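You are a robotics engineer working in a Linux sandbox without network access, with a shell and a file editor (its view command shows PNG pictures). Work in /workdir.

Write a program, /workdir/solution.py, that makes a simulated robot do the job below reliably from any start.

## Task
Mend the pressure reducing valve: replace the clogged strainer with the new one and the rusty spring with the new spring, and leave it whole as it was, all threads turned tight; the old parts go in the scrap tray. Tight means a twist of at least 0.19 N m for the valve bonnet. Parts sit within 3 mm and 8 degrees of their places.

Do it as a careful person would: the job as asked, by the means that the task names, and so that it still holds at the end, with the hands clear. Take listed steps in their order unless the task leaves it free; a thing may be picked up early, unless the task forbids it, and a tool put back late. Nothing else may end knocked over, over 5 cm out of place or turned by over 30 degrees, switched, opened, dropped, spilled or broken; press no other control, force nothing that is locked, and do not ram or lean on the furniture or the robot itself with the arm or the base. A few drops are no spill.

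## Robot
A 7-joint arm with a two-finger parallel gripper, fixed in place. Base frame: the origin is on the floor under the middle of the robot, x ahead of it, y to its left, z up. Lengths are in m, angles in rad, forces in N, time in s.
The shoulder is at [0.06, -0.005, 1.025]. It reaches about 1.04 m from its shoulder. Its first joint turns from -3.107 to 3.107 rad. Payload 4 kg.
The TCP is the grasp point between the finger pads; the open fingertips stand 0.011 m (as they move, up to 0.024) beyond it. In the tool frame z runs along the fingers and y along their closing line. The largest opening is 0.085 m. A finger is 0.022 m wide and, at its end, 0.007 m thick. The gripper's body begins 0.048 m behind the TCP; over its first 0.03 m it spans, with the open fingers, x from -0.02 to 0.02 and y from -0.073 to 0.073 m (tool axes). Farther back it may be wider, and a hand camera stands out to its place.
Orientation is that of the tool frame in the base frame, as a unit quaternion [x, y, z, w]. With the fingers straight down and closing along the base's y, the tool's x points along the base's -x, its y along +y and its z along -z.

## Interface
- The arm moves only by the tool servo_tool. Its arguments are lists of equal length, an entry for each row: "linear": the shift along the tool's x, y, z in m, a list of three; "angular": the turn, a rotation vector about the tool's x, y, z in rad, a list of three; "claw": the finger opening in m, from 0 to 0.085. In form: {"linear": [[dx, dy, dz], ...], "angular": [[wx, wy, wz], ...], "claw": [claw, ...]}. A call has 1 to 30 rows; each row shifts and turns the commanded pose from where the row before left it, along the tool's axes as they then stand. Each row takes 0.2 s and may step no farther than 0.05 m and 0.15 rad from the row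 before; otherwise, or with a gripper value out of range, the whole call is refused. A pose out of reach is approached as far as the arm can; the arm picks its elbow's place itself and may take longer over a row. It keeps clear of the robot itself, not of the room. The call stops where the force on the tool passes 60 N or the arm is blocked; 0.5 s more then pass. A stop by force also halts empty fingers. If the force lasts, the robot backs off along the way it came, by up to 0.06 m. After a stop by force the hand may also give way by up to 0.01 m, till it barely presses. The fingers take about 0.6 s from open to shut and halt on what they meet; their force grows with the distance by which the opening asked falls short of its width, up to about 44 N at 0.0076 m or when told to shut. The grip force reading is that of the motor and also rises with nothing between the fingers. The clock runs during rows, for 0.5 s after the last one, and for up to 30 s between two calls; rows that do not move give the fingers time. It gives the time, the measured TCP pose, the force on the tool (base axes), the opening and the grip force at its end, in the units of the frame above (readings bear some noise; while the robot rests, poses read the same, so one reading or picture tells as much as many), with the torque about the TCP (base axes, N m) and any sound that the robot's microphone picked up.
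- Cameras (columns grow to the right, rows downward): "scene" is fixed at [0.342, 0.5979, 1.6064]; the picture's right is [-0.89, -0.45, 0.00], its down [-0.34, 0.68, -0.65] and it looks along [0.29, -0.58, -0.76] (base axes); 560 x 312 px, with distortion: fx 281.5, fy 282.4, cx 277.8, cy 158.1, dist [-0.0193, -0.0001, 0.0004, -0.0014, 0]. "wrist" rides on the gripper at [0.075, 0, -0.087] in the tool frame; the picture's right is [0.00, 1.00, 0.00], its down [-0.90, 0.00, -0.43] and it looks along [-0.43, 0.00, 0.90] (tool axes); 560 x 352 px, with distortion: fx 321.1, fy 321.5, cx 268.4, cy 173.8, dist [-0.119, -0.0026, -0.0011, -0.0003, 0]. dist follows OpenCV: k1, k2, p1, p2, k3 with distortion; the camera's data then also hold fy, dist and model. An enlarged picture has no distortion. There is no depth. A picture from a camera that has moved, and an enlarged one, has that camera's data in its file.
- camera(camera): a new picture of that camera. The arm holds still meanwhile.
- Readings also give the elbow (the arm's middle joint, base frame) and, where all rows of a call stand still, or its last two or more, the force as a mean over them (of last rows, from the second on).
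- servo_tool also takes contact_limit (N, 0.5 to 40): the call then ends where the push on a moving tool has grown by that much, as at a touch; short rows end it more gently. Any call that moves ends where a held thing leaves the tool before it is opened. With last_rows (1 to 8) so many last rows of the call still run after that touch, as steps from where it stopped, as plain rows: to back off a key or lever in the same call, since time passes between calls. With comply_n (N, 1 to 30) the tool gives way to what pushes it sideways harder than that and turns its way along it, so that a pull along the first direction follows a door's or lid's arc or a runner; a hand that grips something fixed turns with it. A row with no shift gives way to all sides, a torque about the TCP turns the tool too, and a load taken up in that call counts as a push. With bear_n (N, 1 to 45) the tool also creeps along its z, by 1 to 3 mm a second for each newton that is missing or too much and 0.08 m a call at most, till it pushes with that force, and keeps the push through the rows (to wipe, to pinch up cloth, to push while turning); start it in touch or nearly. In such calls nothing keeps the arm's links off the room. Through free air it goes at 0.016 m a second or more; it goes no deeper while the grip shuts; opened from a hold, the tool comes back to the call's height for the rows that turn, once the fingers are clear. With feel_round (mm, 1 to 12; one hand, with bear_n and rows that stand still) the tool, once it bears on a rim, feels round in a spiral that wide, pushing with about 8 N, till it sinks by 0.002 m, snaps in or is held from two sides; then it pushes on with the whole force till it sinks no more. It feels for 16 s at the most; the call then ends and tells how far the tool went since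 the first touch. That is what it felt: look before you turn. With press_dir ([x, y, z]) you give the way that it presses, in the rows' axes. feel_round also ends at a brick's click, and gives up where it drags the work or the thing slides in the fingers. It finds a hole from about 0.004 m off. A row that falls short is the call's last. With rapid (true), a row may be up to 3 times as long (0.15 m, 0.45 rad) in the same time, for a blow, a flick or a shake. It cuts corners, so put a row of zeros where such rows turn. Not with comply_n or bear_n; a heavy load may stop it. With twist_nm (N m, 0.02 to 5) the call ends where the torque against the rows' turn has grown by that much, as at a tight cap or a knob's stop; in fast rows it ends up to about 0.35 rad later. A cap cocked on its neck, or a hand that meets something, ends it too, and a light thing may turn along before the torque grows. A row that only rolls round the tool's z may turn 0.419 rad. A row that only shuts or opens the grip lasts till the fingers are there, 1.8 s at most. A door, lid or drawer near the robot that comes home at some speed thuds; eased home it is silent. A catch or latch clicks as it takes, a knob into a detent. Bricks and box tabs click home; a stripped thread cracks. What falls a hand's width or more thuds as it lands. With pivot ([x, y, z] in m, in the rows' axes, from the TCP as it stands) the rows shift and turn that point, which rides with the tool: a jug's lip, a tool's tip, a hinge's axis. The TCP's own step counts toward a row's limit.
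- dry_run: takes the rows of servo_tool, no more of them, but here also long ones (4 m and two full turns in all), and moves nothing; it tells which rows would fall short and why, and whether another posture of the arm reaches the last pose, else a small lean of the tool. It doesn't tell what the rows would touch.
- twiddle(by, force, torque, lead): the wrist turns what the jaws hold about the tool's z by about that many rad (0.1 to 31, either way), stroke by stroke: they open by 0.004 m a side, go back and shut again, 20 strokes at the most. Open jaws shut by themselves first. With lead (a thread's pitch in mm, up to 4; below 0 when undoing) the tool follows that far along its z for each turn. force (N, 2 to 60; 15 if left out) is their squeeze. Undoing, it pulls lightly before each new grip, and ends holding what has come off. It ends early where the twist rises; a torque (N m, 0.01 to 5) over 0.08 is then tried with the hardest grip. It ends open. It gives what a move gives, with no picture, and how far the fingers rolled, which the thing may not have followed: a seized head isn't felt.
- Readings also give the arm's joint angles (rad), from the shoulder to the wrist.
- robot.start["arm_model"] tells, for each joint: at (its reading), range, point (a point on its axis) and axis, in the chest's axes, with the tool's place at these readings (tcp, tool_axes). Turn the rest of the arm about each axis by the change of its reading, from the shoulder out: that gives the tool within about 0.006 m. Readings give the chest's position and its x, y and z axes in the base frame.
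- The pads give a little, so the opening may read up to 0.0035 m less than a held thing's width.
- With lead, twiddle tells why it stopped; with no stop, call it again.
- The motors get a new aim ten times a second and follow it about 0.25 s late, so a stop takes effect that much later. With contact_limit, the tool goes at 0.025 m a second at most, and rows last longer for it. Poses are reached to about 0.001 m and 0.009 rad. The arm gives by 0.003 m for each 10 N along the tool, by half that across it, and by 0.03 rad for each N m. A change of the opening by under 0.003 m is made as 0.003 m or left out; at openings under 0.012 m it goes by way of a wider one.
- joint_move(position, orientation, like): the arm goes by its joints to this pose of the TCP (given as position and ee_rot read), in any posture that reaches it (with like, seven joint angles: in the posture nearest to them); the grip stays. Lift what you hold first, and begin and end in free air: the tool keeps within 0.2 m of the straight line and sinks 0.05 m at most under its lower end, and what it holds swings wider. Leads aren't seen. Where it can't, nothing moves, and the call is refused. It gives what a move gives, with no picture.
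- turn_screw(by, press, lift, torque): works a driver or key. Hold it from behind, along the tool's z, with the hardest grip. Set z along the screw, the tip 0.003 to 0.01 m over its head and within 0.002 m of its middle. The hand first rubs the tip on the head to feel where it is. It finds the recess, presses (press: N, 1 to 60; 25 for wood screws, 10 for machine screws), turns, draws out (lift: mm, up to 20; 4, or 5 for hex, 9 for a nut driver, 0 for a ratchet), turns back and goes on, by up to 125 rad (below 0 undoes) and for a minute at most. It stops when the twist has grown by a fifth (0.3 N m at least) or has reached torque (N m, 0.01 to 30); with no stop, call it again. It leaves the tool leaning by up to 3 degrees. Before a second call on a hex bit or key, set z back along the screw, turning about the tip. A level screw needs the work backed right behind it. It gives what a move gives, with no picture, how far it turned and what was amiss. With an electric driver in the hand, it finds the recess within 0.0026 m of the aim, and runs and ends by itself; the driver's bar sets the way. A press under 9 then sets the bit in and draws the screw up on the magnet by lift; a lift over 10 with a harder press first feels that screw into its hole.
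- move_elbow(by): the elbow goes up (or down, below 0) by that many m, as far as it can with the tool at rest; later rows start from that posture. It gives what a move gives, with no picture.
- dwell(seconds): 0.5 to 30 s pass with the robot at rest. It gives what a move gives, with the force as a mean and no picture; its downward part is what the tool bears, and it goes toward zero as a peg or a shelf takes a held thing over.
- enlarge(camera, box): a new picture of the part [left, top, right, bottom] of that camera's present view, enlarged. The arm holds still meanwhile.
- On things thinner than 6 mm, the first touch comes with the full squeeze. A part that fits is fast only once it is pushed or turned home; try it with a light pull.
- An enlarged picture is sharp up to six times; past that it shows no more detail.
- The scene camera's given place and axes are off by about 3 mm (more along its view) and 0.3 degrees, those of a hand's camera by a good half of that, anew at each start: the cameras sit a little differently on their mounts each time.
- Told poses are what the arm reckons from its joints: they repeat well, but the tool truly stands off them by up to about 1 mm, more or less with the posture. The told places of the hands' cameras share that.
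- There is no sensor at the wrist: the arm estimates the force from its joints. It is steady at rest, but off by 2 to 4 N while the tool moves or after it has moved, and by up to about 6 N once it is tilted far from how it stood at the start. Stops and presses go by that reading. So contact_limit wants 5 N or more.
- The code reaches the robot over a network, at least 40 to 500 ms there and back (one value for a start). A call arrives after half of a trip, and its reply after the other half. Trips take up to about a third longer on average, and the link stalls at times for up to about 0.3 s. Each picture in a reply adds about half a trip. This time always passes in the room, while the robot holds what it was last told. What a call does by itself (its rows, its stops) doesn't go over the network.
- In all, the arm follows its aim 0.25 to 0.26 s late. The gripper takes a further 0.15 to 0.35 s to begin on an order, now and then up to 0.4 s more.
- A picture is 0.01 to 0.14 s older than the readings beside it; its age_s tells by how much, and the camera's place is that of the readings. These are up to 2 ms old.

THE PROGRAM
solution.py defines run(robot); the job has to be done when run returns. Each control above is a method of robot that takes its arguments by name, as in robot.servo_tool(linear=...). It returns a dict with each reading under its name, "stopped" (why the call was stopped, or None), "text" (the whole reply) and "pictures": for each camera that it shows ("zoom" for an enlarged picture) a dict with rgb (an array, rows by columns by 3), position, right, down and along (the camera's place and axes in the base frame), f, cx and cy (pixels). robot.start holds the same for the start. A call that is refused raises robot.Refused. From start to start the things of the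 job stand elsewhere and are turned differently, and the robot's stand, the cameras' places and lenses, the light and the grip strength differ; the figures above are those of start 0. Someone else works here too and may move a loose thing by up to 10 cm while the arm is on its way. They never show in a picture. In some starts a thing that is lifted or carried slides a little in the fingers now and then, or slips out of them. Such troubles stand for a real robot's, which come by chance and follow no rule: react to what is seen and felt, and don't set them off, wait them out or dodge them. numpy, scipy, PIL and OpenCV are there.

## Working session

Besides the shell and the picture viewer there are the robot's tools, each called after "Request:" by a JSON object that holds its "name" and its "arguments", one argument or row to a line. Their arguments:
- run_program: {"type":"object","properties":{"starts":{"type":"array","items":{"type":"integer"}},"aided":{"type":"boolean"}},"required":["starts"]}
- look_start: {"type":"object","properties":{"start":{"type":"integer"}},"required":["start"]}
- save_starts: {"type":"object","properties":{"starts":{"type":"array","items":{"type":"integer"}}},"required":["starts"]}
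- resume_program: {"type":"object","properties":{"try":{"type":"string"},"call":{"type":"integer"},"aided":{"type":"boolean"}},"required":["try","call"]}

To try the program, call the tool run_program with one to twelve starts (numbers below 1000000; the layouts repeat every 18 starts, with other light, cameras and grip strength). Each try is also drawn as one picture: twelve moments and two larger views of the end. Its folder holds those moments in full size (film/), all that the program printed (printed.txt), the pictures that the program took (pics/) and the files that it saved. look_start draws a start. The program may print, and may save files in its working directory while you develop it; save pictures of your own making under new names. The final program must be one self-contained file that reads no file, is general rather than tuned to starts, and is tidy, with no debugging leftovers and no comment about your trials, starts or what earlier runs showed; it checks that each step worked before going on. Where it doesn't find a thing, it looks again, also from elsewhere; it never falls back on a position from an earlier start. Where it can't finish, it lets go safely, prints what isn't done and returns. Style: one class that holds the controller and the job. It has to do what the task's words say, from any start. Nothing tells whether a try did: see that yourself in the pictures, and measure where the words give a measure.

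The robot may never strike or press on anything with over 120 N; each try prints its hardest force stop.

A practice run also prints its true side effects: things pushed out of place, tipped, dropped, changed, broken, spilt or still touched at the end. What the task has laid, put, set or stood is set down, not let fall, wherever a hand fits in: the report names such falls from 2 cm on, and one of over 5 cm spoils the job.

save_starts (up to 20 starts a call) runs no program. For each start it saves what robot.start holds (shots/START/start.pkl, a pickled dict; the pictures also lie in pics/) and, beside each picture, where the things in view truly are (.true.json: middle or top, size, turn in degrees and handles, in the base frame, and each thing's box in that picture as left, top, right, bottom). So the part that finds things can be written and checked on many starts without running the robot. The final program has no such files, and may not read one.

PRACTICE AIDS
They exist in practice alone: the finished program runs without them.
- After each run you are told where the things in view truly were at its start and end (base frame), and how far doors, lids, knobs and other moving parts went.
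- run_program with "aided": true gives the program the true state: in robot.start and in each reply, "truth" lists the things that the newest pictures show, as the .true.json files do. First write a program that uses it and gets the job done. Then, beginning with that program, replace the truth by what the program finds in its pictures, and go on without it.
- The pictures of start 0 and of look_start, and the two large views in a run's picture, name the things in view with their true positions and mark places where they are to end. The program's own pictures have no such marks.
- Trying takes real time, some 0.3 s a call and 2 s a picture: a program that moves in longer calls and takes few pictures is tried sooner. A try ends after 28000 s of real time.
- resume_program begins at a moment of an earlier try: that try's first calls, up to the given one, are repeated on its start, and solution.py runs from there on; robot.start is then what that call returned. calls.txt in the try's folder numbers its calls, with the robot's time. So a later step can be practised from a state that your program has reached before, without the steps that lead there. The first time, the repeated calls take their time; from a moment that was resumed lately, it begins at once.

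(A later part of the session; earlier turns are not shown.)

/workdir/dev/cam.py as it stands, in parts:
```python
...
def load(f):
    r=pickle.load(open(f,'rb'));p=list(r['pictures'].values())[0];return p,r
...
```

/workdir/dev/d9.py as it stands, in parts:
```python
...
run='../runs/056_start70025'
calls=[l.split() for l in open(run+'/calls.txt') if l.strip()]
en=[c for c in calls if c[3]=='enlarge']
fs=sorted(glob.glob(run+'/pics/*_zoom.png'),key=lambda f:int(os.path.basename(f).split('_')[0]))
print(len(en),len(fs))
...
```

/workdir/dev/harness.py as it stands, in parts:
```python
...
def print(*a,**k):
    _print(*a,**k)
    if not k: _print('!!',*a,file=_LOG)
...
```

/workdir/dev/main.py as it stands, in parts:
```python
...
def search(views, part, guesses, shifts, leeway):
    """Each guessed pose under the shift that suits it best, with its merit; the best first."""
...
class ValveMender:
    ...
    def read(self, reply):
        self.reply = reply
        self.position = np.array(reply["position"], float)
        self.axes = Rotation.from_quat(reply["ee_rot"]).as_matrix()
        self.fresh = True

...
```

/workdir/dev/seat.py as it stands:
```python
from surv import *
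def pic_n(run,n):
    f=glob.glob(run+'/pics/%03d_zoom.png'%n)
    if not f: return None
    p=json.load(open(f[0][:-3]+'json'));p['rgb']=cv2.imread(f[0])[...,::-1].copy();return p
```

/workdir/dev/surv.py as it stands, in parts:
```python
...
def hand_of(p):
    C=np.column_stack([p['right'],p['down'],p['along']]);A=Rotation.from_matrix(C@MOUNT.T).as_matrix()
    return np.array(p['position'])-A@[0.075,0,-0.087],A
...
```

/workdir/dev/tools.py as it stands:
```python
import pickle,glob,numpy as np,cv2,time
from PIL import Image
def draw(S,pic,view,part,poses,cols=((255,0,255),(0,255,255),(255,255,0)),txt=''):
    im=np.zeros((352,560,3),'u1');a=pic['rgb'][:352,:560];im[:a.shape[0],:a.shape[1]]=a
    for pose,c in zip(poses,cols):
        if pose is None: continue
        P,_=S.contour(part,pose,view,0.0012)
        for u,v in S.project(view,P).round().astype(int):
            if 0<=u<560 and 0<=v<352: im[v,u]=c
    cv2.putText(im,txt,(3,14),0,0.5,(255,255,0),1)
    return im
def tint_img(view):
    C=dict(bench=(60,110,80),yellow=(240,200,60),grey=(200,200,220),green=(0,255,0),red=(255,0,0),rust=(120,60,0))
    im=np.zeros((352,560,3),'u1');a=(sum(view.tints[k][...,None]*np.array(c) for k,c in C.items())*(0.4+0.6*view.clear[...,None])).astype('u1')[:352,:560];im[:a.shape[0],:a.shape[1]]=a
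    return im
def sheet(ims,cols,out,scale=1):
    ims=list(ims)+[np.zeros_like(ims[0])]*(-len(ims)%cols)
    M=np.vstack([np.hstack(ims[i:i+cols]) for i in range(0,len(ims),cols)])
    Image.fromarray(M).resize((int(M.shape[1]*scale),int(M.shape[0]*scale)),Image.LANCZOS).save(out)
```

View /workdir/dev/a.png

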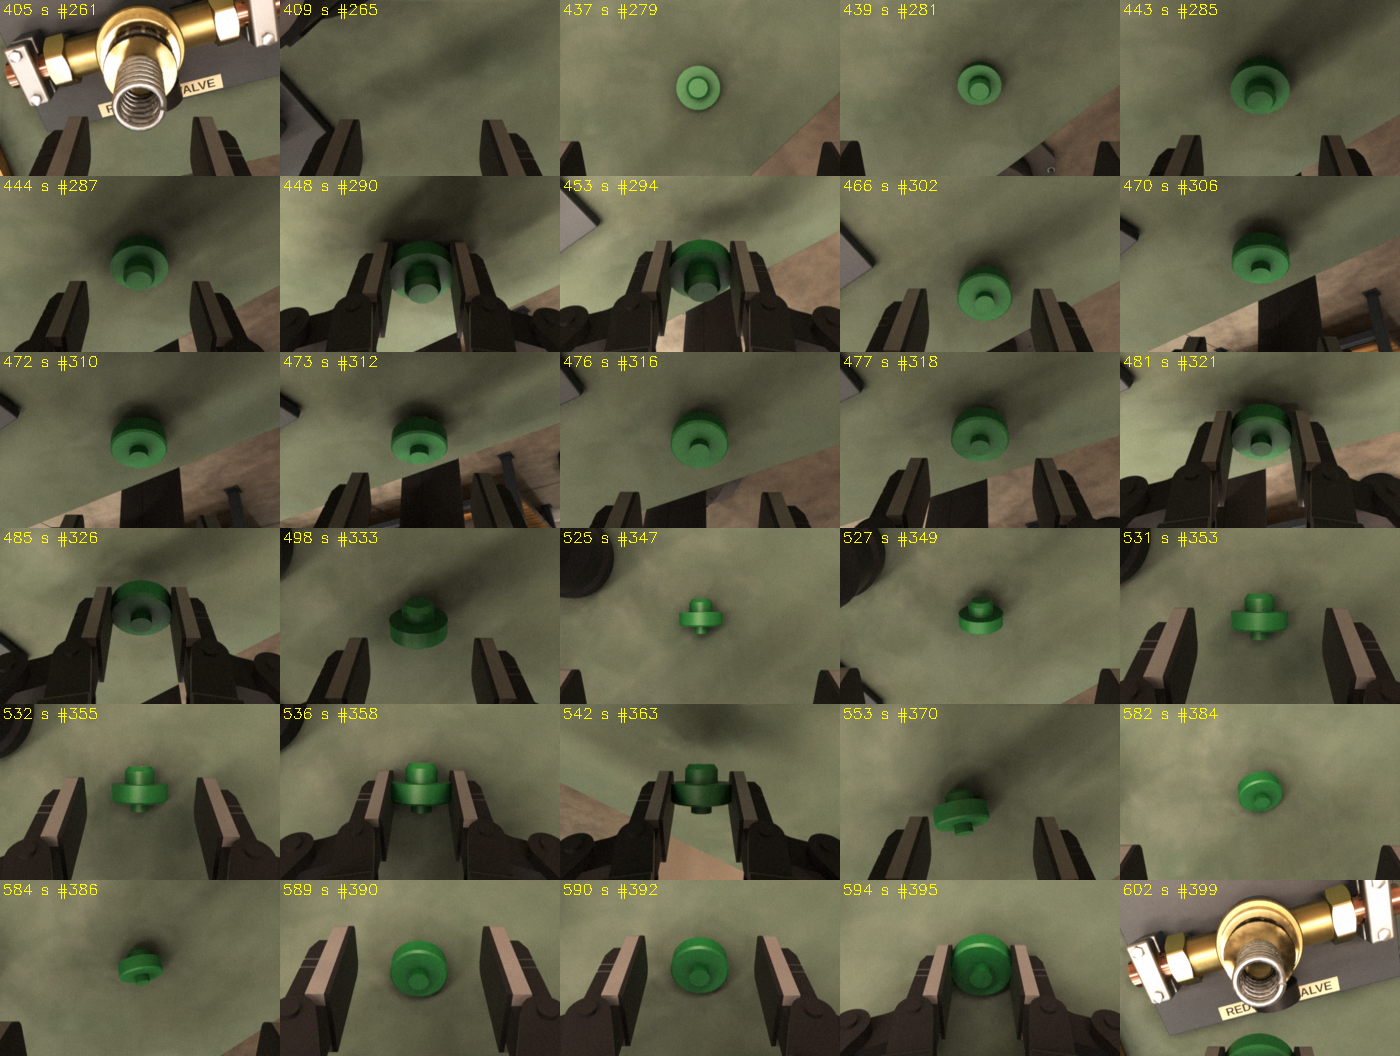

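Request:
{"name": "run_program", "arguments": {
  "starts": [310033,310034,310035,310036,310037,310038,310039,310040,310041,310042,310043,310044]
}}

```text
start 310033: the program ran to its end; ended at 559 s after 312 calls; force stops 0; side effects: none; picture: runs/057_start310033/film.png
truly, at the start (base frame, m): new strainer middle [0.406, 0.041, 0.774], turned -30.0 degrees; new spring middle [0.447, 0.125, 0.752], turned -3.0 degrees; valve bonnet middle [0.515, -0.21, 0.853], turned -90.0 degrees; scrap top [0.517, 0.223, 0.744], turned -95.0 degrees; scrap tray middle [0.517, 0.223, 0.755], turned -95.0 degrees; spares board middle [0.52, 0.018, 0.748], turned -86.0 degrees
truly, at the end (base frame, m): valve bonnet middle [0.515, -0.21, 0.853], turned -154.0 degrees; clogged strainer middle [0.489, 0.206, 0.761], turned -39.0 degrees; rusty spring middle [0.54, 0.197, 0.764], turned -44.0 degrees; scrap top [0.517, 0.223, 0.744], turned -95.0 degrees; spares board middle [0.52, 0.018, 0.748], turned -86.0 degrees; reducing valve stand middle [0.515, -0.21, 0.775], turned -90.0 degrees; reducing valve leaflet middle [0.819, 0.083, 0.873], turned -84.0 degrees
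The bonnet was turned 4.10 times, up to 0.49 N m.
The valve is mended.

start 310034: the program ran to its end; ended at 513 s after 298 calls; force stops 0; side effects: none; picture: runs/057_start310034/film.png
truly, at the start (base frame, m): new strainer middle [0.533, 0.127, 0.774], turned 102.0 degrees; new spring middle [0.47, 0.041, 0.777], turned 146.0 degrees; valve bonnet middle [0.565, -0.16, 0.853], turned -90.0 degrees; scrap top [0.575, 0.308, 0.744], turned -69.0 degrees; spares board middle [0.57, 0.091, 0.748], turned -87.0 degrees
truly, at the end (base frame, m): valve bonnet middle [0.565, -0.16, 0.853], turned -156.0 degrees; clogged strainer middle [0.584, 0.286, 0.761], turned -44.0 degrees; rusty spring middle [0.533, 0.271, 0.764], turned -43.0 degrees; scrap top [0.575, 0.308, 0.744], turned -69.0 degrees; spares board middle [0.57, 0.091, 0.748], turned -87.0 degrees; reducing valve stand middle [0.565, -0.16, 0.775], turned -90.0 degrees
266 s: the new strainer is not where it was
The bonnet was turned 4.00 times, up to 0.61 N m.
The valve is mended.

start 310035: the program ran to its end; ended at 539 s after 310 calls; force stops 0; side effects: none; picture: runs/057_start310035/film.png
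truly, at the start (base frame, m): new strainer middle [0.508, 0.126, 0.774], turned -105.0 degrees; new spring middle [0.504, 0.022, 0.752], turned -10.0 degrees; valve bonnet middle [0.615, -0.11, 0.853], turned -90.0 degrees; scrap top [0.584, 0.352, 0.744], turned -95.0 degrees
truly, at the end (base frame, m): valve bonnet middle [0.615, -0.11, 0.853], turned -161.0 degrees; clogged strainer middle [0.572, 0.33, 0.761], turned -47.0 degrees; rusty spring middle [0.624, 0.327, 0.764], turned -49.0 degrees; scrap top [0.584, 0.352, 0.744], turned -95.0 degrees; reducing valve stand middle [0.615, -0.11, 0.775], turned -90.0 degrees; spares board middle [0.606, 0.121, 0.748], turned -98.0 degrees
The bonnet was turned 4.02 times, up to 0.78 N m.
The valve is mended.

start 310036: the program ran to its end; ended at 643 s after 353 calls; force stops 0; side effects: none; picture: runs/057_start310036/film.png
truly, at the start (base frame, m): new strainer middle [0.427, 0.086, 0.759], turned -84.0 degrees; new spring middle [0.518, 0.041, 0.777], turned -84.0 degrees; valve bonnet middle [0.565, -0.16, 0.853], turned -90.0 degrees; scrap top [0.546, 0.309, 0.744], turned -64.0 degrees; spares board middle [0.594, 0.088, 0.748], turned -84.0 degrees; reducing valve stand middle [0.565, -0.16, 0.775], turned -90.0 degrees
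truly, at the end (base frame, m): valve bonnet middle [0.565, -0.16, 0.853], turned -161.0 degrees; clogged strainer middle [0.564, 0.299, 0.761], turned -41.0 degrees; rusty spring middle [0.516, 0.279, 0.764], turned -40.0 degrees; scrap top [0.546, 0.309, 0.744], turned -64.0 degrees; spares board middle [0.594, 0.088, 0.748], turned -84.0 degrees; reducing valve stand middle [0.565, -0.16, 0.775], turned -90.0 degrees
222 s: the valve cartridge slipped out of the fingers
The bonnet was turned 4.01 times, up to 1.12 N m.
The valve is mended.

start 310037: the program ran to its end; ended at 1446 s after 441 calls; force stops 0; side effects: rv cartridge on the floor; picture: runs/057_start310037/film.png
truly, at the start (base frame, m): new strainer middle [0.567, 0.134, 0.774], turned -83.0 degrees; new spring middle [0.505, 0.038, 0.777], turned 93.0 degrees; valve bonnet middle [0.615, -0.16, 0.853], turned -90.0 degrees; scrap top [0.622, 0.322, 0.744], turned -86.0 degrees
truly, at the end (base frame, m): new strainer middle [0.615, -0.16, 0.809], turned -113.0 degrees; valve cartridge middle [0.209, -0.577, 0.027], turned -74.0 degrees; new spring middle [0.505, 0.038, 0.777], turned 93.0 degrees; spring plate middle [0.564, -0.33, 0.751], turned -107.0 degrees; valve bonnet middle [0.652, -0.331, 0.794], turned -169.0 degrees; clogged strainer middle [0.661, 0.302, 0.761], turned -47.0 degrees; rusty spring middle [0.609, 0.297, 0.764], turned -42.0 degrees; scrap top [0.622, 0.322, 0.744], turned -86.0 degrees; spares board middle [0.621, 0.08, 0.748], turned -96.0 degrees; reducing valve stand middle [0.615, -0.16, 0.775], turned -90.0 degrees
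333 s: the valve cartridge slipped out of the fingers
685 s: the valve cartridge is nowhere to be seen
1056 s: the valve cartridge is nowhere to be seen
1427 s: the valve cartridge is nowhere to be seen
Not done: the valve cartridge is not in the valve; the new spring is not in the valve; the spring plate is not in the valve; the valve bonnet is not in the valve; the bonnet is not tightened

start 310038: the program ran to its end; ended at 510 s after 290 calls; force stops 0; side effects: none; picture: runs/057_start310038/film.png
truly, at the start (base frame, m): new strainer middle [0.567, 0.191, 0.774], turned 75.0 degrees; new spring middle [0.573, 0.101, 0.777], turned 107.0 degrees; valve bonnet middle [0.665, -0.11, 0.853], turned -90.0 degrees; scrap top [0.704, 0.321, 0.744], turned -87.0 degrees; spares board middle [0.674, 0.134, 0.748], turned -86.0 degrees; scrap tray middle [0.704, 0.321, 0.755], turned -87.0 degrees
truly, at the end (base frame, m): valve bonnet middle [0.665, -0.11, 0.853], turned -160.0 degrees; clogged strainer middle [0.676, 0.346, 0.761], turned 36.0 degrees; rusty spring middle [0.665, 0.298, 0.764], turned -53.0 degrees; scrap top [0.704, 0.321, 0.744], turned -87.0 degrees; reducing valve stand middle [0.665, -0.11, 0.775], turned -90.0 degrees
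The bonnet was turned 4.04 times, up to 0.67 N m.
The valve is mended.

start 310039: the program ran to its end; ended at 524 s after 312 calls; force stops 0; side effects: none; picture: runs/057_start310039/film.png
truly, at the start (base frame, m): new strainer middle [0.633, -0.014, 0.774], turned 179.0 degrees; new spring middle [0.569, -0.076, 0.777], turned -38.0 degrees; valve bonnet middle [0.665, -0.26, 0.853], turned -90.0 degrees; scrap top [0.67, 0.197, 0.744], turned -68.0 degrees
truly, at the end (base frame, m): valve bonnet middle [0.665, -0.26, 0.853], turned -149.0 degrees; clogged strainer middle [0.685, 0.179, 0.761], turned -51.0 degrees; rusty spring middle [0.636, 0.158, 0.764], turned -55.0 degrees; scrap top [0.67, 0.197, 0.744], turned -68.0 degrees; spares board middle [0.686, -0.018, 0.748], turned -89.0 degrees
345 s: the spring plate is not where it was
The bonnet was turned 4.05 times, up to 0.73 N m.
The valve is mended.

start 310040: the program ran to its end; ended at 576 s after 290 calls; force stops 0; side effects: none; picture: runs/057_start310040/film.png
truly, at the start (base frame, m): new strainer middle [0.59, 0.108, 0.774], turned 41.0 degrees; new spring middle [0.631, -0.027, 0.777], turned 132.0 degrees; valve bonnet middle [0.665, -0.21, 0.853], turned -90.0 degrees; scrap top [0.64, 0.274, 0.744], turned -86.0 degrees
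truly, at the end (base frame, m): valve bonnet middle [0.665, -0.21, 0.853], turned -162.0 degrees; clogged strainer middle [0.668, 0.253, 0.761], turned -48.0 degrees; rusty spring middle [0.616, 0.25, 0.764], turned -47.0 degrees; scrap top [0.64, 0.274, 0.744], turned -86.0 degrees; spares board middle [0.675, 0.025, 0.748], turned -90.0 degrees
The bonnet was turned 4.02 times, up to 0.62 N m.
The valve is mended.

start 310041: the program ran to its end; ended at 530 s after 290 calls; force stops 0; side effects: none; picture: runs/057_start310041/film.png
truly, at the start (base frame, m): new strainer middle [0.507, 0.09, 0.774], turned -3.0 degrees; new spring middle [0.533, -0.055, 0.777], turned -152.0 degrees; valve bonnet middle [0.615, -0.21, 0.853], turned -90.0 degrees; scrap top [0.63, 0.254, 0.744], turned -74.0 degrees
truly, at the end (base frame, m): valve bonnet middle [0.615, -0.21, 0.853], turned -155.0 degrees; clogged strainer middle [0.633, 0.23, 0.761], turned -47.0 degrees; rusty spring middle [0.584, 0.217, 0.764], turned -47.0 degrees; scrap top [0.63, 0.254, 0.744], turned -74.0 degrees; spares board middle [0.627, 0.03, 0.748], turned -89.0 degrees
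The bonnet was turned 4.00 times, up to 0.72 N m.
The valve is mended.

start 310042: the program ran to its end; ended at 524 s after 291 calls; force stops 0; side effects: none; picture: runs/057_start310042/film.png
truly, at the start (base frame, m): new strainer middle [0.48, 0.047, 0.774], turned 105.0 degrees; new spring middle [0.423, -0.002, 0.777], turned 116.0 degrees; valve bonnet middle [0.515, -0.21, 0.853], turned -90.0 degrees; scrap top [0.503, 0.259, 0.744], turned -89.0 degrees; scrap tray middle [0.503, 0.259, 0.755], turned -89.0 degrees; spares board middle [0.527, 0.039, 0.748], turned -85.0 degrees
truly, at the end (base frame, m): valve bonnet middle [0.515, -0.21, 0.853], turned -156.0 degrees; clogged strainer middle [0.517, 0.238, 0.761], turned -37.0 degrees; rusty spring middle [0.46, 0.238, 0.764], turned -35.0 degrees; scrap top [0.503, 0.259, 0.744], turned -89.0 degrees; spares board middle [0.527, 0.039, 0.748], turned -85.0 degrees; reducing valve leaflet middle [0.792, 0.031, 0.873], turned -91.0 degrees; reducing valve stand middle [0.515, -0.21, 0.775], turned -90.0 degrees
The bonnet was turned 4.08 times, up to 0.59 N m.
The valve is mended.

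start 310043: the program ran to its end; ended at 530 s after 285 calls; force stops 0; side effects: none; picture: runs/057_start310043/film.png
truly, at the start (base frame, m): new strainer middle [0.571, 0.144, 0.774], turned -97.0 degrees; new spring middle [0.629, 0.006, 0.777], turned 163.0 degrees; valve bonnet middle [0.665, -0.16, 0.853], turned -90.0 degrees; scrap top [0.671, 0.312, 0.744], turned -87.0 degrees
truly, at the end (base frame, m): valve bonnet middle [0.665, -0.16, 0.853], turned -162.0 degrees; clogged strainer middle [0.681, 0.291, 0.761], turned -50.0 degrees; rusty spring middle [0.629, 0.291, 0.764], turned -47.0 degrees; scrap top [0.671, 0.312, 0.744], turned -87.0 degrees; spares board middle [0.686, 0.083, 0.748], turned -91.0 degrees; reducing valve stand middle [0.665, -0.16, 0.775], turned -90.0 degrees
The bonnet was turned 4.02 times, up to 0.62 N m.
The valve is mended.

start 310044: the program ran to its end; ended at 617 s after 315 calls; force stops 0; side effects: none; picture: runs/057_start310044/film.png
truly, at the start (base frame, m): new strainer middle [0.581, 0.049, 0.774], turned 119.0 degrees; new spring middle [0.551, -0.058, 0.777], turned -95.0 degrees; valve bonnet middle [0.615, -0.26, 0.853], turned -90.0 degrees; scrap top [0.635, 0.218, 0.744], turned -87.0 degrees; reducing valve stand middle [0.615, -0.26, 0.775], turned -90.0 degrees
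truly, at the end (base frame, m): valve bonnet middle [0.615, -0.26, 0.853], turned -155.0 degrees; clogged strainer middle [0.657, 0.193, 0.761], turned -47.0 degrees; rusty spring middle [0.604, 0.194, 0.764], turned -49.0 degrees; scrap top [0.635, 0.218, 0.744], turned -87.0 degrees; spares board middle [0.634, -0.025, 0.748], turned -95.0 degrees
307 s: the new strainer is not where it was
The bonnet was turned 4.06 times, up to 0.69 N m.
The valve is mended.
```

```bash
cd /workdir/dev; cat > d10.py <<'EOF'
from seat import *
run='../runs/057_start310037'
calls=[l.split() for l in open(run+'/calls.txt') if l.strip()]
print([(c[0],c[1],c[3][:3]) for c in calls if 318<float(c[1])<342])
en=[c for c in calls if c[3]=='enlarge']
fs=sorted(glob.glob(run+'/pics/*_zoom.png'),key=lambda f:int(os.path.basename(f).split('_')[0]))
ims=[]
for c,f in zip(en,fs):
    t=float(c[1]);p=json.load(open(f[:-3]+'json'))
    if 320<t<350:
        print(t,hand_of(p)[0].round(3))
        a=cv2.resize(cv2.imread(f)[...,::-1],(420,264),interpolation=cv2.INTER_AREA).copy();cv2.putText(a,'%.0f s'%t,(2,14),0,0.5,(255,255,0),1);ims.append(a)
sheet(ims[:9],3,'a.png')
EOF
python d10.py
```

```text
[('159', '318.1', 'ser'), ('160', '318.3', 'enl'), ('161', '319.0', 'enl'), ('162', '320.5', 'ser'), ('163', '320.7', 'enl'), ('164', '323.2', 'ser'), ('165', '325.0', 'ser'), ('166', '325.2', 'enl'), ('167', '327.2', 'ser'), ('168', '332.7', 'ser'), ('169', '334.5', 'ser'), ('170', '338.9', 'joi'), ('171', '340.6', 'ser'), ('172', '340.8', 'enl')]
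320.7 [ 0.588 -0.4    0.825]
325.2 [ 0.587 -0.4    0.792]
340.8 [ 0.525 -0.449  1.139]
344.1 [ 0.525 -0.169  1.14 ]
348.3 [0.525 0.111 1.139]
```

View /workdir/dev/a.png

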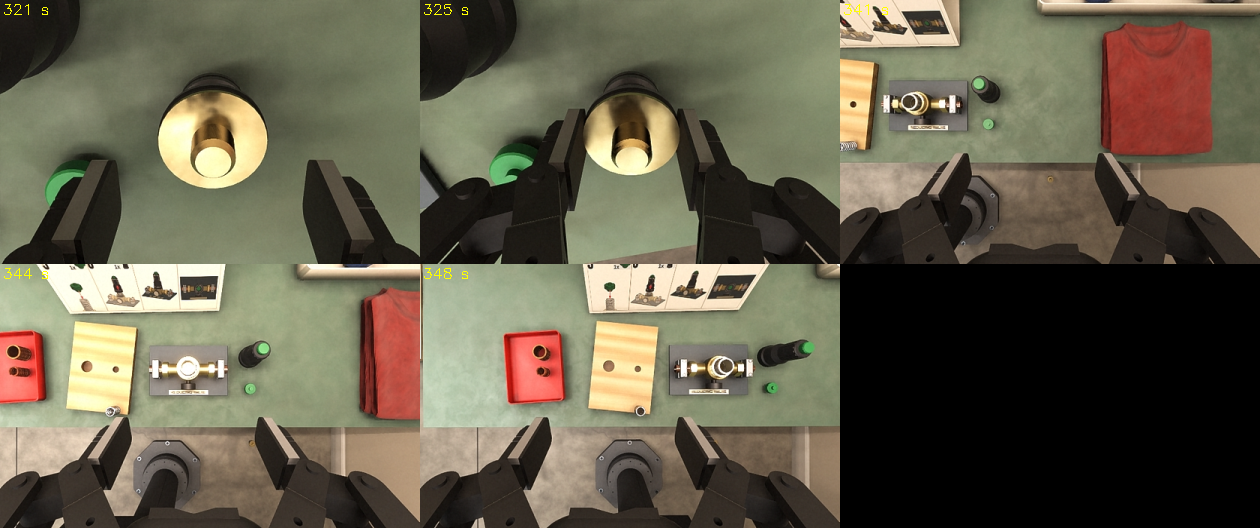

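```bash
cd /workdir/runs; python - <<'EOF'
import glob,re,collections,os
C=collections.Counter();n=0
for r in sorted(glob.glob('0*_start*')):
    k=int(r[:3])
    if k<30 or not os.path.exists(r+'/printed.txt'): continue
    s=open(r+'/printed.txt').read()
    if 'INJECTED' in s: continue
    if 'mended' in s or 'Not done' in s: n+=1
    calls=[l.split() for l in open(r+'/calls.txt') if l.strip()]
    for t,p in re.findall(r'(\d+) s: the (.*) slipped',s):
        C[p]+=1
        i=min(range(len(calls)),key=lambda i:abs(float(calls[i][1])-float(t)))
        j=max(q for q in range(i) if calls[q][3]=='enlarge')
        print(r,t,p,'calls since look',i-j,'secs %.1f'%(float(calls[i][1])-float(calls[j][1])),'LOST' if 'Not done' in s else '')
print(n,C)
EOF
grep -h "see_in_hand" 0[3-5]*/log.txt | python -c "
import sys,re
L=[l for l in sys.stdin]
print(len(L))
"; python - <<'EOF'
import glob,re
import numpy as np
for f in sorted(glob.glob('/workdir/runs/0[3-5]*/log.txt')):
    last=None;part=None
    for l in open(f):
        m=re.search(r'(remove|install|move_aside) (.*)',l)
        if m and l[0]=='#': last=None;part=m.group(2)
        m=re.search(r'see_in_hand:.* true \(\[(.*?), (.*?)\], (\d+)\)',l)
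        if m:
            v=np.array([float(m.group(1)),float(m.group(2))])
            if last is not None and 2.0<np.linalg.norm(v-last)<40: print(f[14:-8],part,(v-last).round(1))
            last=v
EOF
```

```text
036_start100 217 valve cartridge calls since look 2 secs 4.8 
036_start102 193 rusty spring calls since look 2 secs 5.2 
036_start106 406 valve bonnet calls since look 2 secs 3.7 LOST
038_start113 321 new spring calls since look 2 secs 5.8 LOST
038_start116 309 clogged strainer calls since look 2 secs 8.4 
038_start116 463 new spring calls since look 2 secs 3.5 
038_start118 298 new strainer calls since look 2 secs 6.1 
042_start121 308 new strainer calls since look 2 secs 6.0 
043_start13 356 valve cartridge calls since look 2 secs 4.1 
044_start12 308 valve cartridge calls since look 1 secs 1.8 
046_start145 203 rusty spring calls since look 2 secs 8.0 
046_start146 289 valve cartridge calls since look 2 secs 3.5 
046_start147 313 valve cartridge calls since look 3 secs 6.4 
046_start147 465 new spring calls since look 2 secs 3.3 
046_start149 148 valve bonnet calls since look 2 secs 8.8 
047_start145 201 rusty spring calls since look 2 secs 3.9 
054_start5076 476 valve bonnet calls since look 2 secs 3.5 LOST
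055_start157 168 valve bonnet calls since look 2 secs 8.9 
055_start158 246 valve cartridge calls since look 1 secs 2.2 
055_start165 223 rusty spring calls since look 2 secs 8.5 
056_start70025 307 valve cartridge calls since look 3 secs 6.6 
057_start310036 222 valve cartridge calls since look 2 secs 7.0 
057_start310037 333 valve cartridge calls since look 2 secs 7.5 LOST
115 Counter({'valve cartridge': 9, 'rusty spring': 4, 'valve bonnet': 4, 'new spring': 3, 'new strainer': 2, 'clogged strainer': 1})
1411
030_start1 valve cartridge [-0.1  4.3]
030_start1 valve bonnet [27.6 28.1]
030_start1 valve bonnet [0.1 3.3]
030_start1 valve bonnet [ 1.1 17.3]
030_start1 valve bonnet [0.  2.9]
030_start12 valve cartridge [-0.2  4.4]
030_start14 spring plate [-2.5  0.6]
031_start2 new strainer [-0.2 -2.6]
031_start2 new spring [0.  2.1]
031_start3 valve bonnet [2.2 0.7]
031_start3 new spring [2.1 0. ]
031_start5 valve bonnet [-2.1  0.1]
034_start1 valve cartridge [-0.2  5.2]
034_start12 valve cartridge [-0.5  4.3]
034_start14 valve cartridge [-2.2 -0.8]
034_start14 spring plate [-2.5  0. ]
034_start9 valve cartridge [-2.4 -0.5]
035_start0 rusty spring [0.8 3.3]
035_start13 rusty spring [-0.4  3. ]
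035_start2 clogged strainer [ 0.1 -5.7]
035_start3 valve bonnet [2.2 0.2]
043_start13 spring plate [-0.3  2.4]
043_start8 valve bonnet [-1.8 -1.1]
044_start12 valve bonnet [-2.1 -0.7]
047_start145 new spring [-1.7 14.8]
054_start129 new spring [ 2.3 -0.4]
054_start5070 clogged strainer [2.  0.3]
```

```bash
cd /workdir/dev; cmp ../solution.py main.py && cmp ../solution.py ../runs/057_start310044/solution.py && cmp ../solution.py ../runs/055_start155/solution.py && echo same; grep -h "N m" ../runs/05[567]_*/printed.txt | awk '{print $9}' | sort -n | sed -n '1p;$p'; grep -l slipped ../runs/05[567]_*/printed.txt | wc -l;  grep -l "not where it was" ../runs/05[567]_*/printed.txt | wc -l; python - <<'EOF'
from tools import *
ims=[]
for r in sorted(glob.glob('../runs/05[67]_start*')):
    f=sorted(glob.glob(r+'/film/*.png'))
    b=cv2.imread(f[-1])[...,::-1];b=cv2.resize(b,(380,214),interpolation=cv2.INTER_AREA).copy();cv2.putText(b,r.split('start')[-1],(3,16),0,0.55,(255,0,0),2);ims.append(b)
sheet(ims,4,'a.png')
EOF
```

```text
same
0.42
1.12
6
12
```

View /workdir/dev/a.png

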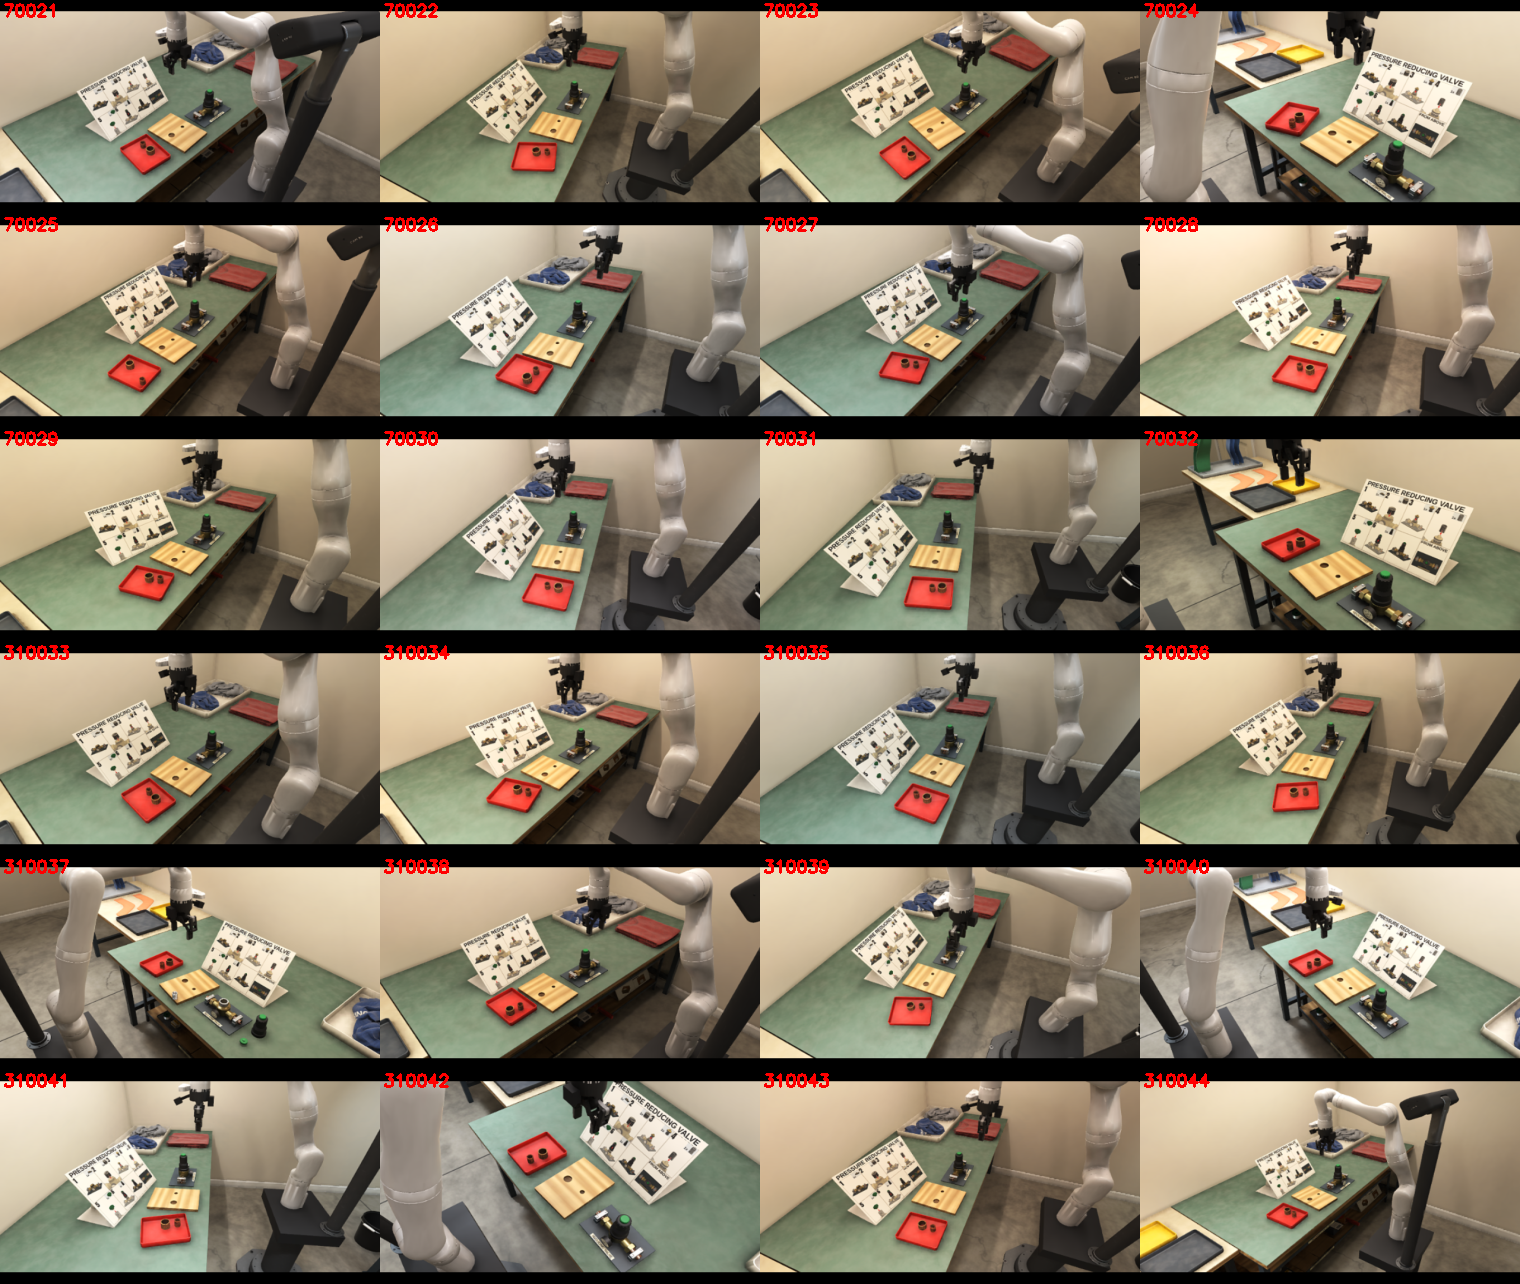

